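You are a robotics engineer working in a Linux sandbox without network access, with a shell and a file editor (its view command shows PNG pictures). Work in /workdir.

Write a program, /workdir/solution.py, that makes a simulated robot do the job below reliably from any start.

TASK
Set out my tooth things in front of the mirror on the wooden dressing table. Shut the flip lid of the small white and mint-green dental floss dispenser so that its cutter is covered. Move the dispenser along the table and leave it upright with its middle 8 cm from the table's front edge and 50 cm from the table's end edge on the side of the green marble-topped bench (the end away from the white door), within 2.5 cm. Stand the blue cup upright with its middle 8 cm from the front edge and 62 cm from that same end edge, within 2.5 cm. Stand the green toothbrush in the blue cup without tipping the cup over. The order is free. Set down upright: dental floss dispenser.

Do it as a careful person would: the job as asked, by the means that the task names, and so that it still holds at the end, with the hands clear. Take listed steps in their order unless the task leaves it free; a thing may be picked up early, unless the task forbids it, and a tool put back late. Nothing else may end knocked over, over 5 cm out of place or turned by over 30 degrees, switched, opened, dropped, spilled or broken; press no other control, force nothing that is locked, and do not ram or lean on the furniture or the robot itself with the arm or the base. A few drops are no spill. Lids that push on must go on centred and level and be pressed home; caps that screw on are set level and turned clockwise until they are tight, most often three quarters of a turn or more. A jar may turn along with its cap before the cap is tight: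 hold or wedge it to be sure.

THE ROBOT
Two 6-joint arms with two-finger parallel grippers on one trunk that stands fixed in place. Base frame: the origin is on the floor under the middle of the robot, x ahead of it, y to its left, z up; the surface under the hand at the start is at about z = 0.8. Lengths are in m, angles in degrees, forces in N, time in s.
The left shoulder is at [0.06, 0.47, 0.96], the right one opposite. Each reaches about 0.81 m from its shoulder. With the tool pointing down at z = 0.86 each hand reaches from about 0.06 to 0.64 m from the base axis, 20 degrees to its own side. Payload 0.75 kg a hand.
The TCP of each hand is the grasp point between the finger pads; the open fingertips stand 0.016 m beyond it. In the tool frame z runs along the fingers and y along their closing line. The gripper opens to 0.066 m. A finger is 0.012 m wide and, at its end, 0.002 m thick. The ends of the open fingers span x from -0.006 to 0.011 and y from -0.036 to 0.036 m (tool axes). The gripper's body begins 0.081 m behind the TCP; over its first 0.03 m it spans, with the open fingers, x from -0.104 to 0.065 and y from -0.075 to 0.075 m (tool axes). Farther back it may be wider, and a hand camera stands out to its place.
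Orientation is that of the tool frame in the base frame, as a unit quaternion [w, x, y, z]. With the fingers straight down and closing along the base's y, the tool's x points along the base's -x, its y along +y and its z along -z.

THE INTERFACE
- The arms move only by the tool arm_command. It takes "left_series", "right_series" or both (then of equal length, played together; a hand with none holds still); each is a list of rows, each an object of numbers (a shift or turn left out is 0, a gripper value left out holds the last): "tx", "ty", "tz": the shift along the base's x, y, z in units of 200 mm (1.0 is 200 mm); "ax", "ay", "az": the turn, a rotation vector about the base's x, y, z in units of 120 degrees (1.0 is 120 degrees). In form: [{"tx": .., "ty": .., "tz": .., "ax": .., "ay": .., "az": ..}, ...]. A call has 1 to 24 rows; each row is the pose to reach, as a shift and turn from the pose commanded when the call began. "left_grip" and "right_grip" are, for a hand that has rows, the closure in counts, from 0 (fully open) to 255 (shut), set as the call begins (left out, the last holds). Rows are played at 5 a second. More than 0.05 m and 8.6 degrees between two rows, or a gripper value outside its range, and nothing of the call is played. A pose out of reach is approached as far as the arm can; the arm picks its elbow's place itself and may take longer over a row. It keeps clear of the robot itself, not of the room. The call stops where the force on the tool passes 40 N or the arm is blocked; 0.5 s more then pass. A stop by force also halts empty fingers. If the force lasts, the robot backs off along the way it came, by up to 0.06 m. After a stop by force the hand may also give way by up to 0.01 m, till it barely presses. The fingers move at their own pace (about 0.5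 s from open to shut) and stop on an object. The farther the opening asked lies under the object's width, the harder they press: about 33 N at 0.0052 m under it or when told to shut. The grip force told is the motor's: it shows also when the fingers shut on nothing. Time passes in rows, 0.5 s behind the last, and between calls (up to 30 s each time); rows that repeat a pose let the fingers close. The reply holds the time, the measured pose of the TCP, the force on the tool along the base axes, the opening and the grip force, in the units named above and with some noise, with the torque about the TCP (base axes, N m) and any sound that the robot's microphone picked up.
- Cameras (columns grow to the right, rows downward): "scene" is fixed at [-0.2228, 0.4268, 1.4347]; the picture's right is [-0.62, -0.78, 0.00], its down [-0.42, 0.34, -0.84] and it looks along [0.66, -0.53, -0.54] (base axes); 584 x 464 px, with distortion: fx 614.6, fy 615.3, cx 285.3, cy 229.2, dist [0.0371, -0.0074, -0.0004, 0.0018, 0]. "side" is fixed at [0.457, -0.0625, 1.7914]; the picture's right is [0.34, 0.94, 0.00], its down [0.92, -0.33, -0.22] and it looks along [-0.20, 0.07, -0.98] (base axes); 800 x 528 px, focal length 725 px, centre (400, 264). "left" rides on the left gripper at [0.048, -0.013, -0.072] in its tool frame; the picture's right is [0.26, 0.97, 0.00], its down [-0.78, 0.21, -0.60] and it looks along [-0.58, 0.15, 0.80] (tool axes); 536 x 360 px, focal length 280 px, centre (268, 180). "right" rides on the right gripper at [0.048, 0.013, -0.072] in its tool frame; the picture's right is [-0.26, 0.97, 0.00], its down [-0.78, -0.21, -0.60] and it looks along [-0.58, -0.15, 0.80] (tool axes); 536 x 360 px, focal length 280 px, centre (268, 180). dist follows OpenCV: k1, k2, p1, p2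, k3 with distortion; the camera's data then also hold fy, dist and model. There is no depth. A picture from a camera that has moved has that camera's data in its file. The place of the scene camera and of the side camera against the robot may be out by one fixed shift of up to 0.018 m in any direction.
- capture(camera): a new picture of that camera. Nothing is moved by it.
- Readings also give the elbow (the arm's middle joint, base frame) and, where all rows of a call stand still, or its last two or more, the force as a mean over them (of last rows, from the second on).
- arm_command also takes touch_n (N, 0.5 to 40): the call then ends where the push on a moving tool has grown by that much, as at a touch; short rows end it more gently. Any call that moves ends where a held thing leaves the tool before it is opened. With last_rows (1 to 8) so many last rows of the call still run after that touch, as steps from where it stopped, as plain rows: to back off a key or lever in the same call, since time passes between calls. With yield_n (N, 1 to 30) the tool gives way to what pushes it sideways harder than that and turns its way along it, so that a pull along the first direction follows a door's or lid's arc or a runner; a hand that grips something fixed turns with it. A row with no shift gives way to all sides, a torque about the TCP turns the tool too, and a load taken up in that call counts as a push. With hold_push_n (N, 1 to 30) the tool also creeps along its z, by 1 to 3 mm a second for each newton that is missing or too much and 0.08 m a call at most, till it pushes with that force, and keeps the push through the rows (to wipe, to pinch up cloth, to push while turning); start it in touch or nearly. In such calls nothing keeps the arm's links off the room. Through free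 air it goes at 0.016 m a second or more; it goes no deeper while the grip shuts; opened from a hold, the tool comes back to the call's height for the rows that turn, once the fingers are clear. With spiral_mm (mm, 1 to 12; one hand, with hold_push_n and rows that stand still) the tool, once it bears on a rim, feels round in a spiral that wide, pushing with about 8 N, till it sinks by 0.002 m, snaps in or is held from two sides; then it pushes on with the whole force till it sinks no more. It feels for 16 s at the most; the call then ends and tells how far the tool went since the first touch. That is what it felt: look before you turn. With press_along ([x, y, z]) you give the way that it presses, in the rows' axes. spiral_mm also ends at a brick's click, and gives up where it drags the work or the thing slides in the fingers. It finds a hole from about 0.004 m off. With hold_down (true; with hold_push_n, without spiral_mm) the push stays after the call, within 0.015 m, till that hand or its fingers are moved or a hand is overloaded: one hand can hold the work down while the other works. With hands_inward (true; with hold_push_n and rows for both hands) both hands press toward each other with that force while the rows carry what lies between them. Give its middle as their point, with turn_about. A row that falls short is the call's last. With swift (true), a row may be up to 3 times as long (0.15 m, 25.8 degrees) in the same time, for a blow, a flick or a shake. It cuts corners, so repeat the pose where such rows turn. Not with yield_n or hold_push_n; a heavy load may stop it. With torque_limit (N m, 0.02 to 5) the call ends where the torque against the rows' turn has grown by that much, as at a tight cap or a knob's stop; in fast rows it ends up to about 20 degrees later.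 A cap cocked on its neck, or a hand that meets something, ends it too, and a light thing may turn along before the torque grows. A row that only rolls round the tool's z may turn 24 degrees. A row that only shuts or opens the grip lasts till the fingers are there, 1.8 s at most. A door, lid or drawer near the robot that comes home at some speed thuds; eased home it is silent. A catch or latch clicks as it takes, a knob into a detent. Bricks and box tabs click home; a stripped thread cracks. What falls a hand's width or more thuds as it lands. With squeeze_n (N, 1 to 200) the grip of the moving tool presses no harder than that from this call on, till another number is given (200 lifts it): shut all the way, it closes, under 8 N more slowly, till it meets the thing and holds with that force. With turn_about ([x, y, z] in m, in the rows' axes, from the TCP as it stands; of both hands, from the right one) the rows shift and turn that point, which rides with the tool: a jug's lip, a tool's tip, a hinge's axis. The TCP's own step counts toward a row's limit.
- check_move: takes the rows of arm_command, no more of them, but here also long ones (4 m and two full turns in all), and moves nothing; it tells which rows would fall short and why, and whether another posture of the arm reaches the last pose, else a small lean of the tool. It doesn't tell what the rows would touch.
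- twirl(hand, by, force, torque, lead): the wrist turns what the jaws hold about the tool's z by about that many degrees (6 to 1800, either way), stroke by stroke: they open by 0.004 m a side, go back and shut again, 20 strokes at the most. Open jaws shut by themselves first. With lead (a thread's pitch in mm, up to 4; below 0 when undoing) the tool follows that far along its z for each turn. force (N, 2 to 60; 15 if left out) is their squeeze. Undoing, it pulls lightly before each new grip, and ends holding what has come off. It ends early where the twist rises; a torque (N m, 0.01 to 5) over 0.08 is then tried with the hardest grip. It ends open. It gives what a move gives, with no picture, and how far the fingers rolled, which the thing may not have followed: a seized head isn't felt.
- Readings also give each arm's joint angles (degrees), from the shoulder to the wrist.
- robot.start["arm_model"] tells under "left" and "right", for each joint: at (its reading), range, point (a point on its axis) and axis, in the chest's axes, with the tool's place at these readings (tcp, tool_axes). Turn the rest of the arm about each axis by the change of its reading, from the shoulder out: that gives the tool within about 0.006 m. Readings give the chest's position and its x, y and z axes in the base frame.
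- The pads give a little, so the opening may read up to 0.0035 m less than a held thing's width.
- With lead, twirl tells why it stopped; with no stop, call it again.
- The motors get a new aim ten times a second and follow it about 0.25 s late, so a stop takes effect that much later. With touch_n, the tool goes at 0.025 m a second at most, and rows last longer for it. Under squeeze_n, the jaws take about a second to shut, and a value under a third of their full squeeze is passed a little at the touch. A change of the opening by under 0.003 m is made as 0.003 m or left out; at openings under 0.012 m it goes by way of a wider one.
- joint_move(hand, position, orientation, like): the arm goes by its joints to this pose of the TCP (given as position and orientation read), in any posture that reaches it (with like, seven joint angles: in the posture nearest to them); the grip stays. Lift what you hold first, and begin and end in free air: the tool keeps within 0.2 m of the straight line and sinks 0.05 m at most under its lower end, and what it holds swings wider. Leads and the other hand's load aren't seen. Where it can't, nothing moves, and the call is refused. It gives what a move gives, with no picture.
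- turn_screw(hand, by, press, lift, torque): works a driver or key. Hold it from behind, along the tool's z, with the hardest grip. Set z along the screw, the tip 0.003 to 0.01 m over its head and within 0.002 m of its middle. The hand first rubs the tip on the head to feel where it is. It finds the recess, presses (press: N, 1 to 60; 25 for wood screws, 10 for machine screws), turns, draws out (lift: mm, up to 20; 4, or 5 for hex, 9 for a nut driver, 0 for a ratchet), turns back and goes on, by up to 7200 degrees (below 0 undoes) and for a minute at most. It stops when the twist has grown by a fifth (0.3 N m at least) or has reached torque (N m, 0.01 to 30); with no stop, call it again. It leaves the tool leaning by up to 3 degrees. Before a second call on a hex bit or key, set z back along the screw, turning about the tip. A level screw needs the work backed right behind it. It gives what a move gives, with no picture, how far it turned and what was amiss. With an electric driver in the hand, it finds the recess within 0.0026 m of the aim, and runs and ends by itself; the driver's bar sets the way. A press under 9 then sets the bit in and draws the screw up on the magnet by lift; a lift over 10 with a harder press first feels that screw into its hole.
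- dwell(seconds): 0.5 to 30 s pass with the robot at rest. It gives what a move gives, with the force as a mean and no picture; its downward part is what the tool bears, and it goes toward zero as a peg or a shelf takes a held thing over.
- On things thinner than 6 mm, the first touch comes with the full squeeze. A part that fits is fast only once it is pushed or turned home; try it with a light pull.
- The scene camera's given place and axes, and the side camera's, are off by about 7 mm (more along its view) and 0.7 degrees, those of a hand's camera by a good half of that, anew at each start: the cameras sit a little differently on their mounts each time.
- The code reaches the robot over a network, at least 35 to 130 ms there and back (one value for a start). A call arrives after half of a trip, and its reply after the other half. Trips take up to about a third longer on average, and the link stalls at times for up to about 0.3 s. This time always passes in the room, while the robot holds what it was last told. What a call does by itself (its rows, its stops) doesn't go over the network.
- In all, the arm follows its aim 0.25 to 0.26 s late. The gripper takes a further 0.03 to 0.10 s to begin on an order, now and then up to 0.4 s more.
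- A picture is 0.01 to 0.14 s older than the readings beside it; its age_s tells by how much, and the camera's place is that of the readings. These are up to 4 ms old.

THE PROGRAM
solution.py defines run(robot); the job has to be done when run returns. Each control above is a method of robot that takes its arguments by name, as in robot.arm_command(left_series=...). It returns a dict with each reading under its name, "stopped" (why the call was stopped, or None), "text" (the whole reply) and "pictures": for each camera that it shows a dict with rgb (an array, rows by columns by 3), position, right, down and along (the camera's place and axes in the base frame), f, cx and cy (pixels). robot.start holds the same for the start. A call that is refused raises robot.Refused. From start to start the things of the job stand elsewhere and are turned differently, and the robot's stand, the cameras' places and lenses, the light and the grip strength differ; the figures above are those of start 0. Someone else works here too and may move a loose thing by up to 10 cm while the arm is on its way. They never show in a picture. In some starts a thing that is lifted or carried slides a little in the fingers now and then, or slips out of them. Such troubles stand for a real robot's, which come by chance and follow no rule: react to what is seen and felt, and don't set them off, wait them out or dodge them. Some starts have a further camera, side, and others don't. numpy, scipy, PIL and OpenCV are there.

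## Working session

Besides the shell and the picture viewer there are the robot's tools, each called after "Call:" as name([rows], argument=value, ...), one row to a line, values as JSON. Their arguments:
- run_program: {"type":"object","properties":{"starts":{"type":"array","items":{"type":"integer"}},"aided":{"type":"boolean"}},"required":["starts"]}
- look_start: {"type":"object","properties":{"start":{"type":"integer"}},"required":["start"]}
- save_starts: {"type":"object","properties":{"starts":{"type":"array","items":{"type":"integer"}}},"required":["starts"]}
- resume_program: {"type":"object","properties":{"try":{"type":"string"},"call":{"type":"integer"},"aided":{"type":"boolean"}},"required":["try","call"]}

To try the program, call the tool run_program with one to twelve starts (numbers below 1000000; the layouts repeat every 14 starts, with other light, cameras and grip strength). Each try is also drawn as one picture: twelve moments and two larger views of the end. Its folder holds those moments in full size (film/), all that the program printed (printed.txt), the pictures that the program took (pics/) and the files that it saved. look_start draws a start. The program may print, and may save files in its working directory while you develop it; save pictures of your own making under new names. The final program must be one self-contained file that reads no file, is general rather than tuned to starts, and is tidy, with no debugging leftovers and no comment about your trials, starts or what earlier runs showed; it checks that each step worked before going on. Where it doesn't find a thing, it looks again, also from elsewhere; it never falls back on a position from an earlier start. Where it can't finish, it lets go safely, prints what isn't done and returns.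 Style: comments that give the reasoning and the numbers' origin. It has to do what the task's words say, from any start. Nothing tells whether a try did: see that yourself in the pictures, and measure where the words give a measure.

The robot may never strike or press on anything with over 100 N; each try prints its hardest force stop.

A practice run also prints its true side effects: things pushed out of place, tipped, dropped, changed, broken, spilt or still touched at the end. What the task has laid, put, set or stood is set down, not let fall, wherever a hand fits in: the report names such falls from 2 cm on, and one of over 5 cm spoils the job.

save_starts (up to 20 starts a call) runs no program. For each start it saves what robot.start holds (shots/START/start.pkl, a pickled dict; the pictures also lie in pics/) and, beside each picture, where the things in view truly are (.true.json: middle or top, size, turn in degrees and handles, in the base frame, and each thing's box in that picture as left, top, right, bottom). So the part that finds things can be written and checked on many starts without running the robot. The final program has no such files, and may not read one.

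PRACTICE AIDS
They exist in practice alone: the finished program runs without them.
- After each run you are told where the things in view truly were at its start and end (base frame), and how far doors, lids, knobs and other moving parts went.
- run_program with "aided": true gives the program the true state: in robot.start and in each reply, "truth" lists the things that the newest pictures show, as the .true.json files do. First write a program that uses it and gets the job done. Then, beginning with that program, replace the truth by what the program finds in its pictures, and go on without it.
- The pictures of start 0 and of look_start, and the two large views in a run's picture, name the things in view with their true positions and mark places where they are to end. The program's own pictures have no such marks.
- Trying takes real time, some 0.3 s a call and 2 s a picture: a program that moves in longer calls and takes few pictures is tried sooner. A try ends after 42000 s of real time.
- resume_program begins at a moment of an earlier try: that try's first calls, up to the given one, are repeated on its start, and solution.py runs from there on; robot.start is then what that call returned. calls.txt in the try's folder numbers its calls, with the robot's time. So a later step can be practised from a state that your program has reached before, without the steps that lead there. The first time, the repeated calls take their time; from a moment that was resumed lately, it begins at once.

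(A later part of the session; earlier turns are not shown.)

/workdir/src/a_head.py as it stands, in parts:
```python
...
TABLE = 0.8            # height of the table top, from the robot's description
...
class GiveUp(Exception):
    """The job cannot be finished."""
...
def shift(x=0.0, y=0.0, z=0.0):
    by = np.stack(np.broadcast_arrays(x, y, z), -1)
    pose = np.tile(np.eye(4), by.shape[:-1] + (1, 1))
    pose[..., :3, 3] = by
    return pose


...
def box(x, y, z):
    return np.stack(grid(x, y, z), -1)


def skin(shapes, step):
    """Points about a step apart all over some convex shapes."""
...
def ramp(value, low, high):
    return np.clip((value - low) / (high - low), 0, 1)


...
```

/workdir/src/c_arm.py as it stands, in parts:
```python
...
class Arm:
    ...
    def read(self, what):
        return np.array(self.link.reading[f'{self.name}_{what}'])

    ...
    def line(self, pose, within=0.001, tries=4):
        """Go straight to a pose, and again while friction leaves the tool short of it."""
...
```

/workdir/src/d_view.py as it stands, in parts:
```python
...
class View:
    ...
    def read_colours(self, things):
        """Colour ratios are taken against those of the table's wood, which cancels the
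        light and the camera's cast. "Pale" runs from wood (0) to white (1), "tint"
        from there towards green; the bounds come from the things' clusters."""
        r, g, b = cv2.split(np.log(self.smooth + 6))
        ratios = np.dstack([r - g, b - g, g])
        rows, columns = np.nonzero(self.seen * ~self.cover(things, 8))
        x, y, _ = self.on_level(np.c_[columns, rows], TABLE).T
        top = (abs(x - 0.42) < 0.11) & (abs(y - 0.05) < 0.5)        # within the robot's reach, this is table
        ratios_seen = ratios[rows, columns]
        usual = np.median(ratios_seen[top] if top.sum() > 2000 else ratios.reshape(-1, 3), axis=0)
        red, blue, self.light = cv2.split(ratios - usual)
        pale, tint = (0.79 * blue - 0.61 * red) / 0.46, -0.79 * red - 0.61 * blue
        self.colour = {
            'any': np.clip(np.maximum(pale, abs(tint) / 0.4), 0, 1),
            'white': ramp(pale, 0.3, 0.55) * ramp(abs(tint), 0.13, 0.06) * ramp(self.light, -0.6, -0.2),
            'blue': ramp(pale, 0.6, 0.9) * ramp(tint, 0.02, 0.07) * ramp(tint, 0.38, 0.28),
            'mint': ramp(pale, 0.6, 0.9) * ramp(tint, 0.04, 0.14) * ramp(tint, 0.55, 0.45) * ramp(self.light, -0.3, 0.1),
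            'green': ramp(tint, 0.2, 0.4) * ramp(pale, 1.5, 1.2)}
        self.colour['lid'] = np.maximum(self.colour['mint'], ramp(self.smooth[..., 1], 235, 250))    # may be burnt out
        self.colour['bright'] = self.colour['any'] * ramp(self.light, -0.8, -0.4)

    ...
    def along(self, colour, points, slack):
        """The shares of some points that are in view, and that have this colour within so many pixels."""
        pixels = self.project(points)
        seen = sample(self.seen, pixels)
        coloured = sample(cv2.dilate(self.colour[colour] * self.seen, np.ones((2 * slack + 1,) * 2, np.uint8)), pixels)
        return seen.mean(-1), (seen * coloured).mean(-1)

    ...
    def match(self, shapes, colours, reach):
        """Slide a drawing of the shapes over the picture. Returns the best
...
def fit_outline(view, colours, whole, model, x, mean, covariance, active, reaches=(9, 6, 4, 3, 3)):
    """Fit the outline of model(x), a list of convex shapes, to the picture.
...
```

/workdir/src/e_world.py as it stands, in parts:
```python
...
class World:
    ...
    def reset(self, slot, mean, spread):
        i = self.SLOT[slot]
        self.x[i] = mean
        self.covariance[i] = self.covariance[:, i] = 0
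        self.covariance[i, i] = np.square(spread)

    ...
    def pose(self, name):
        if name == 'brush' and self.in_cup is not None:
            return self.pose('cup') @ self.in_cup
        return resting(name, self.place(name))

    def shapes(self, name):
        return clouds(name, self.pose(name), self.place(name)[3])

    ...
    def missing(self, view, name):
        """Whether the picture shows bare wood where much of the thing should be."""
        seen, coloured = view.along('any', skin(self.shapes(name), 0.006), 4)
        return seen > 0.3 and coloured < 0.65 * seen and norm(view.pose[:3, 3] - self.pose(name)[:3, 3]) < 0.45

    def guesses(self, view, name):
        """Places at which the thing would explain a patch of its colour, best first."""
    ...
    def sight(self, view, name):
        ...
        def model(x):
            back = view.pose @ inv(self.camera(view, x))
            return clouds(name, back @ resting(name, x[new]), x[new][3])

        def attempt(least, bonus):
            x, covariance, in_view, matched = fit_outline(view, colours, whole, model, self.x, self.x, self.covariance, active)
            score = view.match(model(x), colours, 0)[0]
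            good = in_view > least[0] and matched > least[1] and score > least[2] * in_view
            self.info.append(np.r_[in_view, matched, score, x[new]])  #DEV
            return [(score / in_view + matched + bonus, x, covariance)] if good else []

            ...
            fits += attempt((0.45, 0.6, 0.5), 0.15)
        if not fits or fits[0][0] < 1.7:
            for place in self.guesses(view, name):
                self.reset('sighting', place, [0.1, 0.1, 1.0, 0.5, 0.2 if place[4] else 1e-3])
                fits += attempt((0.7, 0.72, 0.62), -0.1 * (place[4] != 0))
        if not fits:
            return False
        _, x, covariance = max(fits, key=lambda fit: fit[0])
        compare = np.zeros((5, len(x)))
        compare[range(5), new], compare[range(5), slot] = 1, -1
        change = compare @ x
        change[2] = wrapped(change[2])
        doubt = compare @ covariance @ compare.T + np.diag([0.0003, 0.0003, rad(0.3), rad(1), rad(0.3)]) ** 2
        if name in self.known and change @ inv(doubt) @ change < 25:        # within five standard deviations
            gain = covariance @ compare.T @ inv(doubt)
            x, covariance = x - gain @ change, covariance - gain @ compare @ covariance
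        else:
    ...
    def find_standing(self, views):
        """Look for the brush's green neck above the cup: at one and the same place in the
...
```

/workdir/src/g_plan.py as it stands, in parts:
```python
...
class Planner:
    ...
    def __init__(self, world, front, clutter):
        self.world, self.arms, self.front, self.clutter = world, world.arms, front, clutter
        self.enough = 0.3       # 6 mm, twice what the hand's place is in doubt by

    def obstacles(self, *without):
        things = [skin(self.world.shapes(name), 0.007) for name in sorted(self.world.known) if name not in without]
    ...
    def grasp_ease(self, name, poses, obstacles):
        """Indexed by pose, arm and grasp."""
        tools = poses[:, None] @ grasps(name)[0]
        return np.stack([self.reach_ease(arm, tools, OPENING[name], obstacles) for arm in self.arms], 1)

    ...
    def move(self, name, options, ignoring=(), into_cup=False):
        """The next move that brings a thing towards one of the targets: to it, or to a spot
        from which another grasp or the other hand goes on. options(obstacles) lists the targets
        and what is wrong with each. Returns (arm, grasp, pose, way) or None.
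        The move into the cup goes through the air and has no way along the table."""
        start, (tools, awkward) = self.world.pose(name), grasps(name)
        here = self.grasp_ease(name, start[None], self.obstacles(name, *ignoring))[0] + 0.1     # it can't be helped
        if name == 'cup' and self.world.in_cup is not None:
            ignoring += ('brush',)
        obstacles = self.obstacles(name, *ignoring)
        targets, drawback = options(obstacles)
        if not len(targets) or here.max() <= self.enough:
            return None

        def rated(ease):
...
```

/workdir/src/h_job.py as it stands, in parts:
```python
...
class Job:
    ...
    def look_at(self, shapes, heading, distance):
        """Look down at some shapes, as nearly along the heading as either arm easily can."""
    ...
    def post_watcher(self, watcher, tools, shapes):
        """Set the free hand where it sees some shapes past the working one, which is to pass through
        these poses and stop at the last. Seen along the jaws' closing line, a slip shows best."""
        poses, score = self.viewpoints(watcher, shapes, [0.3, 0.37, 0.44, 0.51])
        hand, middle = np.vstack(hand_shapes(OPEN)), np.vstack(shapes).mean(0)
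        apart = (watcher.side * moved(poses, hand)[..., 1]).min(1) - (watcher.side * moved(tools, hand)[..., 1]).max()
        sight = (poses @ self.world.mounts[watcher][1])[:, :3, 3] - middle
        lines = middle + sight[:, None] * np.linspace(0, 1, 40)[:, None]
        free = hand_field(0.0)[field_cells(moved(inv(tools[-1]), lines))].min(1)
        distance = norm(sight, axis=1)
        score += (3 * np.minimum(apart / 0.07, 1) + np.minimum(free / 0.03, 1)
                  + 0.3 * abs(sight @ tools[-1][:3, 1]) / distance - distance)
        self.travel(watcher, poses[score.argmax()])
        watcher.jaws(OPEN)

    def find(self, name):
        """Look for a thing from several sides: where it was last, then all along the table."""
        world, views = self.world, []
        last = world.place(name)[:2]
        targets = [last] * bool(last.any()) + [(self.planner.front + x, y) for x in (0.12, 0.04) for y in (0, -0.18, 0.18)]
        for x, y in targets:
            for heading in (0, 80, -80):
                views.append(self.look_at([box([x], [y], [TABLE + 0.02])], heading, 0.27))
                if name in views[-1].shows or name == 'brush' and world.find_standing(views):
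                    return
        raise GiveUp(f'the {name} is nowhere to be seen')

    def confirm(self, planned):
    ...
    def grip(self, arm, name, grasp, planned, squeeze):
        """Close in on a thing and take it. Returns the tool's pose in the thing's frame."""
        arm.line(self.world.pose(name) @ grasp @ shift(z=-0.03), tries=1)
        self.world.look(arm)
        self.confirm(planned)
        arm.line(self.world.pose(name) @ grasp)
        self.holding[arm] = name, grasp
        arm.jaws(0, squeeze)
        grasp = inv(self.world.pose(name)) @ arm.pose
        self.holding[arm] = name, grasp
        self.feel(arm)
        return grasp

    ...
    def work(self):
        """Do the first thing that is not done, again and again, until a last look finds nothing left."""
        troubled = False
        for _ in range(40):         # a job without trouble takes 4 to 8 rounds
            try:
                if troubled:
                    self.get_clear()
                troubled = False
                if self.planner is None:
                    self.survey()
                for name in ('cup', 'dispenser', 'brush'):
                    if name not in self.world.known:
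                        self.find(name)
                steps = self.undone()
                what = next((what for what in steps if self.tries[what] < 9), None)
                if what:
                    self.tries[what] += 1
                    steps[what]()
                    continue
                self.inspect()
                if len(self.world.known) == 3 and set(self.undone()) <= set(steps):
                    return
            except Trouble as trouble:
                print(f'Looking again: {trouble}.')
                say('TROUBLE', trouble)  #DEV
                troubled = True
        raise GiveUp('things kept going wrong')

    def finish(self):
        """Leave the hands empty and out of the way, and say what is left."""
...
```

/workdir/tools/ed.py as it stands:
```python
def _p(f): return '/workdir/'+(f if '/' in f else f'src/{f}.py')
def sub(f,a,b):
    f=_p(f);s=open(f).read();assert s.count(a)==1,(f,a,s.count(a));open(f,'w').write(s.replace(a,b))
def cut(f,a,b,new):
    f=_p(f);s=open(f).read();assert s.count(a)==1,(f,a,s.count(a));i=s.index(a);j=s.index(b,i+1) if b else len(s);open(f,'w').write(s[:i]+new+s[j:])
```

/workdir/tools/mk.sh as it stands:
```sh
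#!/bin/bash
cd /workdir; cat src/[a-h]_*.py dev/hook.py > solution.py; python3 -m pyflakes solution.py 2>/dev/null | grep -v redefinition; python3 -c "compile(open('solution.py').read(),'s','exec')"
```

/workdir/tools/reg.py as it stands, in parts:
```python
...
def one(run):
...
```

View /workdir/view/a.png

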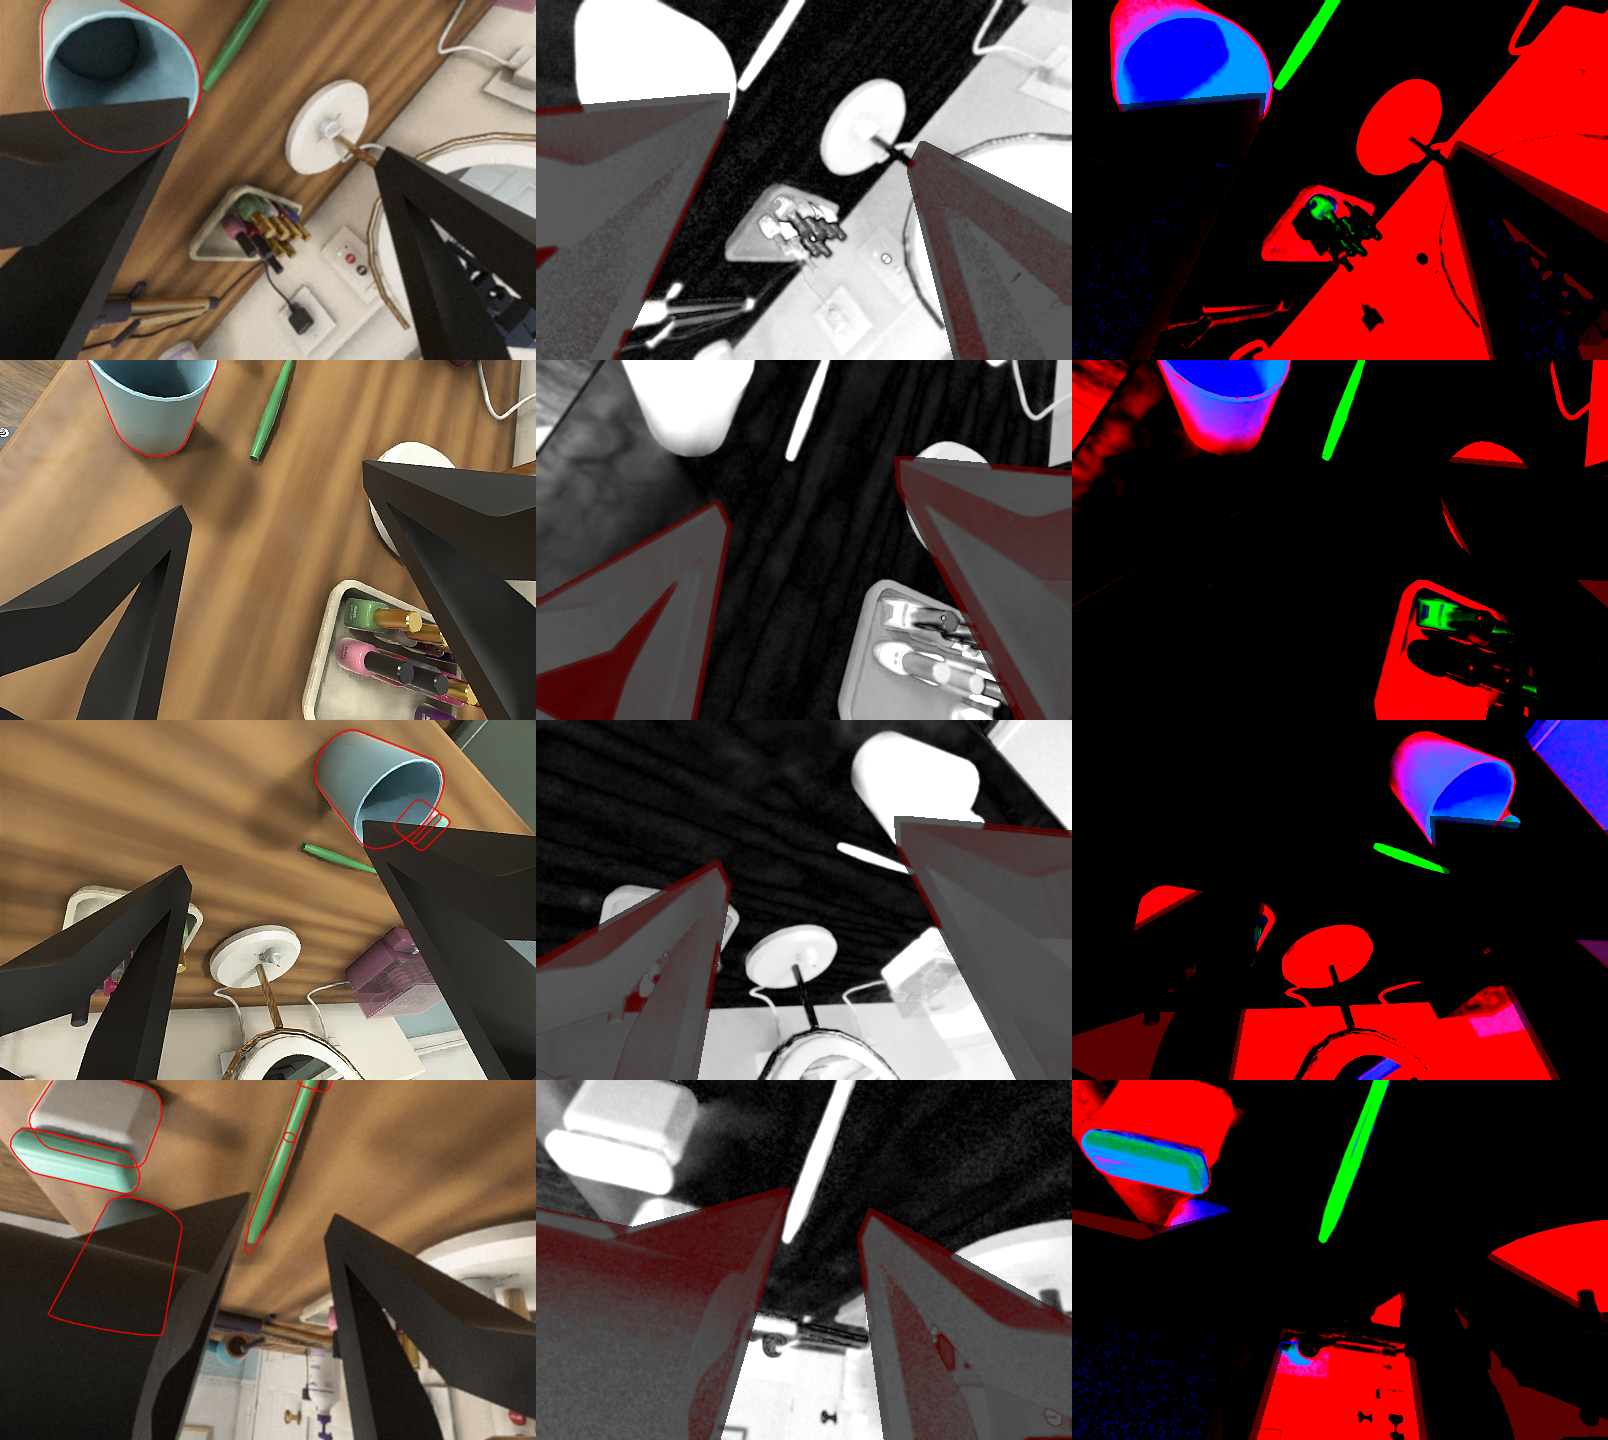

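```bash
cd /workdir; cat tools/reg.py | cut -c1-260; cp src/e_world.py /tmp/e_world_old.py; R="019_start70 019_start80 018_start76 018_start82 017_start63 018_start91"; time python3 tools/reg.py $R > /tmp/reg_old.txt 2>&1; tail -12 /tmp/reg_old.txt | cut -c1-250
```

```text
# regression over all looks of runs: reg.py RUN...
import sys;sys.argv,runs=sys.argv[:1],sys.argv[1:]
from multiprocessing import Pool
exec(open('/workdir/tools/replay.py').read().split("if __name__")[0])
cv2.setNumThreads(1)
N={'cup':'rinse cup','dispenser':'dental floss box','brush':'toothbrush'}
def one(run):
    LOG,ST,_=load(run);out=[];stat=[]
    for i in sorted(ST)[:int(__import__('os').environ.get('N',999))]:
        if ST[i]['holding']: continue
        job,W,arm=at(run,i);T=truth(run,i);before={n:W.place(n) for n in W.known};infos={}
        _s=World.sight
        def sight(self,view,name):
            r=_s(self,view,name);infos[name]=(np.array(self.info),getattr(self,'chi',0));return r
        World.sight=sight;v=W.look(arm);World.sight=_s
        for n in N:
            t=T.get(N[n]);
            if t is None or n not in infos: continue
            err=lambda p:(norm(p[:2]-t['centre'][:2])*1000,abs(np.degrees(wrapped(p[2]-rad(t['yaw']))))*(n!='cup'))
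            inf,chi=infos[n];ok_before=n in before and err(before[n])[0]<15
            if n in v.shows:
                e=err(W.place(n))
                if e[0]>20 or e[1]>10 or abs(W.place(n)[4])>.1: out.append(f'{run} {i} {n} WRONG {np.array(e)} {W.place(n)} {inf[:3,:3].tolist() and inf[:3,:3].ravel()}')
                elif ok_before and chi>=25: out.append(f'{run} {i} {n} unmerged chi {chi:.0f} {(W.place(n)-before[n])*[1e3,1e3,57,57,57]} {inf[0,:3]}')
                stat.append((n,1))
            else:
                if ok_before and n not in W.known: out.append(f'{run} {i} {n} FALSE MISSING')
                elif ok_before and len(inf) and inf[0,0]>.7 and norm(v.pose[:3,3]-W.pose(n)[:3,3])<.3: out.append(f'{run} {i} {n} unseen {inf[0,:3]}')
                elif not ok_before and n in W.known and n in before and len(inf) and inf[0,0]>.5: out.append(f'{run} {i} {n} not noticed moved {inf[0,:3]}')
    return out,len(stat)
with Pool(min(len(runs),__import__('os').cpu_count())) as p:
    for (o,n),r in zip(p.map(one,runs),runs): print(r,n,'sightings',*['\n  '+x for x in o])
  019_start80 313 dispenser unseen [0.83 0.16 0.23] 
  019_start80 332 dispenser unseen [1.   0.38 0.37]
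018_start76 59 sightings
018_start82 61 sightings 
  018_start82 2 cup WRONG [20.89  0.  ] [ 0.45 -0.14  0.    0.    0.  ] [0.75 0.85 0.7  0.78 0.57 0.61 0.77 0.66 0.58] 
  018_start82 2 brush WRONG [24.92  1.9 ] [0.41 0.06 3.35 0.12 0.  ] [0.72 0.57 0.43 0.74 0.96 0.62 0.64 0.56 0.47] 
  018_start82 10 dispenser unseen [1.   0.5  0.35] 
  018_start82 38 dispenser unseen [1.   0.34 0.34] 
  018_start82 44 dispenser unseen [0.85 0.38 0.5 ] 
  018_start82 140 dispenser FALSE MISSING
017_start63 66 sightings
018_start91 51 sightings
real	1m21.635s
user	2m33.600s
sys	0m0.643s
```

```bash
cd /workdir; cat > /tmp/e5.py <<'EOF'
exec(open('/workdir/tools/ed.py').read())
cut('e_world',"        def attempt(least, bonus):","        compare = np.zeros((5, len(x)))",'''        def attempt(expected):
            """A fit's quality (2 at best), and whether it can be believed. A new place takes more to believe."""
            x, covariance, in_view, matched = fit_outline(view, colours, whole, model, self.x, self.x, self.covariance, active)
            fill_score = view.match(model(x), colours, 0)[0] / max(in_view, 0.2)
            if expected:
                good = fill_score > 0.5 and (in_view > 0.45 and matched > 0.6 or in_view > 0.25 and matched > 0.85)
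            else:
                good = fill_score > 0.62 and in_view > 0.7 and matched > 0.72
            self.info.append(np.r_[in_view, matched, fill_score * in_view, x[new]])  #DEV
            # One that shows too little to be believed may still cast doubt on a far poorer one.
            quality = min(fill_score, 1) + matched + 0.15 * expected - 0.1 * (abs(x[new][4]) > 0.1) - 0.2 * (not good)
            return [(quality, good, x, covariance)] if good or in_view > 0.4 else []

        fits = []
        self.info = []  #DEV
        if name in self.known and view.along('any', skin(self.shapes(name), 0.006), 0)[0] > 0.3:
            order = np.arange(len(self.x))      # start from what is known, and stay within a nudge of it
            order[new] = slot
            self.x, self.covariance = self.x[order], self.covariance[np.ix_(order, order)]
            self.covariance[new, new] += np.square([0.003, 0.003, 0.05, 0.1, 1e-3])
            fits += attempt(True)
        if not fits or fits[0][0] < 1.7:
            for place in self.guesses(view, name):
                self.reset('sighting', place, [0.1, 0.1, 1.0, 0.5, 0.2 if place[4] else 1e-3])
                fits += attempt(False)
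        _, good, x, covariance = max(fits, key=lambda fit: fit[0], default=(0, False, None, None))
        if not good:
            return False
''')
cut('h_job',"        last = world.place(name)[:2]","        raise GiveUp(f'the {name} is nowhere",'''        last = world.place(name)[:2]
        middles = [last] * bool(last.any()) + [(self.planner.front + x, y) for x in (0.12, 0.04) for y in (0, -0.18, 0.18)]
        for x, y in middles:
            region = box(x + np.linspace(-0.1, 0.1, 5), y + np.linspace(-0.16, 0.16, 7), [TABLE + 0.02])
            for heading in (0, 80, -80):
                views.append(self.look_at([region], heading, 0.34))
                if name in views[-1].shows or name == 'brush' and world.find_standing(views):
                    return
''')
sub('h_job',"+ 0.3 * abs(sight @ tools[-1][:3, 1]) / distance - distance)","+ abs(sight @ tools[-1][:3, 1]) / distance - 2 * distance)")
sub('h_job','''        arm.line(self.world.pose(name) @ grasp)
        self.holding[arm] = name, grasp
''','''        arm.line(self.world.pose(name) @ grasp)
        if name == 'brush':     # its round handle is only safe in fingertips that reach right down to the table
            arm.line(shift(z=-0.004) @ self.world.pose(name) @ grasp, tries=1)
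        self.holding[arm] = name, grasp
''')
EOF
python3 /tmp/e5.py; R="019_start70 019_start80 018_start76 018_start82 017_start63 018_start91"; python3 tools/reg.py $R > /tmp/reg_new.txt 2>&1; diff /tmp/reg_old.txt /tmp/reg_new.txt | cut -c1-200; python3 tools/replay.py 018_start82 140 | grep -v array | grep -A2 ^140 | cut -c1-200
```

```text
1,2c1
< 019_start70 75 sightings 
<   019_start70 7 brush unseen [0.84 0.59 0.42] 
---
> 019_start70 88 sightings 
5c4
<   019_start70 118 dispenser WRONG [3.74 0.2 ] [ 0.35  0.09  2.32  1.7  -1.28] [1.   0.59 0.65 1.   0.63 0.59 1.   0.43 0.66] 
---
>   019_start70 118 dispenser WRONG [3.64 0.2 ] [ 0.35  0.09  2.32  1.7  -1.28] [1.   0.59 0.65 1.   0.63 0.59 1.   0.43 0.66] 
8,13c7,8
<   019_start70 278 brush unseen [0.95 0.43 0.37] 
<   019_start70 280 brush unseen [0.73 0.48 0.36] 
<   019_start70 297 dispenser unseen [0.95 0.26 0.2 ] 
<   019_start70 302 brush unseen [0.93 0.41 0.35] 
<   019_start70 304 brush unseen [0.71 0.49 0.37]
< 019_start80 86 sightings 
---
>   019_start70 297 dispenser unseen [0.95 0.26 0.2 ]
> 019_start80 95 sightings 
17c12
<   019_start80 284 cup WRONG [43.42  0.  ] [ 0.42 -0.02  0.02  0.    1.49] [0.79 0.95 0.76] 
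---
>   019_start80 284 cup WRONG [43.34  0.  ] [ 0.42 -0.02  0.02  0.    1.49] [0.79 0.95 0.76] 
20,23c15,18
< 018_start76 59 sightings
< 018_start82 61 sightings 
<   018_start82 2 cup WRONG [20.89  0.  ] [ 0.45 -0.14  0.    0.    0.  ] [0.75 0.85 0.7  0.78 0.57 0.61 0.77 0.66 0.58] 
<   018_start82 2 brush WRONG [24.92  1.9 ] [0.41 0.06 3.35 0.12 0.  ] [0.72 0.57 0.43 0.74 0.96 0.62 0.64 0.56 0.47] 
---
> 018_start76 65 sightings
> 018_start82 66 sightings 
>   018_start82 2 cup WRONG [24.01  0.  ] [ 0.45 -0.14  0.    0.    0.  ] [0.75 0.85 0.7  0.78 0.57 0.61 0.77 0.66 0.58] 
>   018_start82 2 brush WRONG [21.63  1.71] [ 0.4   0.06  3.35  0.14 -0.  ] [0.7  1.01 0.59] 
28,29c23,24
< 017_start63 66 sightings
< 018_start91 51 sightings
---
> 017_start63 78 sightings
> 018_start91 61 sightings
140 dispenser False [[ 0.39  0.28  0.14  0.36  0.1  -3.17 -0.07 -0.  ]]
140 cup False []
140 brush True [[ 0.65  0.82  0.46  0.38  0.06  3.32  0.12  0.  ]
 [ 0.5   0.42  0.24  0.36  0.05  0.16  0.21  0.  ]
 [ 1.    0.   -0.08  0.55  0.1   0.26  0.    0.  ]]
```

View /workdir/view/a.png

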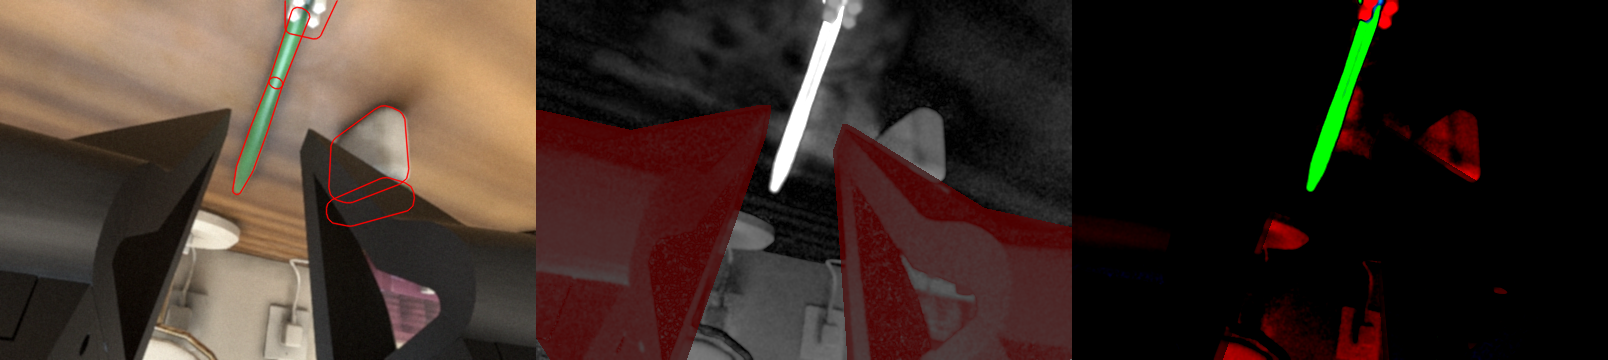

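```bash
cd /workdir; cat > /tmp/e6.py <<'EOF'
exec(open('/workdir/tools/ed.py').read())
sub('d_view',"        self.colour['bright'] = ","        self.colour['not wood'] = ramp(self.colour['any'], 0.25, 0.5)        # a sheen on the table makes white read low\n        self.colour['bright'] = ")
sub('e_world',"seen, coloured = view.along('any', skin(self.shapes(name), 0.006), 4)","seen, coloured = view.along('not wood', skin(self.shapes(name), 0.006), 4)")
sub('g_plan',"        self.enough = 0.3       # 6 mm, twice what the hand's place is in doubt by\n","""        self.enough = 0.3       # 6 mm, twice what the hand's place is in doubt by
        self.setbacks, self.dice = 0, np.random.default_rng(0)
""")
sub('g_plan',"""        here = self.grasp_ease(name, start[None]""","""        awkward = awkward + 0.04 * self.setbacks * self.dice.random(len(tools))     # not the same mistake again and again
        here = self.grasp_ease(name, start[None]""")
sub('h_job',"""                troubled = True
        raise""","""                troubled = True
                if self.planner:
                    self.planner.setbacks += 1
        raise""")
EOF
python3 /tmp/e6.py; python3 tools/reg.py 018_start82 018_start76 017_start71 019_start80 016_start4 016_start10 | grep -e MISSING -e noticed -e sightings | cut -c1-120; bash tools/mk.sh
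```

```text
018_start82 66 sightings 
  018_start82 140 dispenser FALSE MISSING
018_start76 65 sightings
017_start71 76 sightings 
019_start80 95 sightings 
016_start4 70 sightings 
016_start10 75 sightings
```

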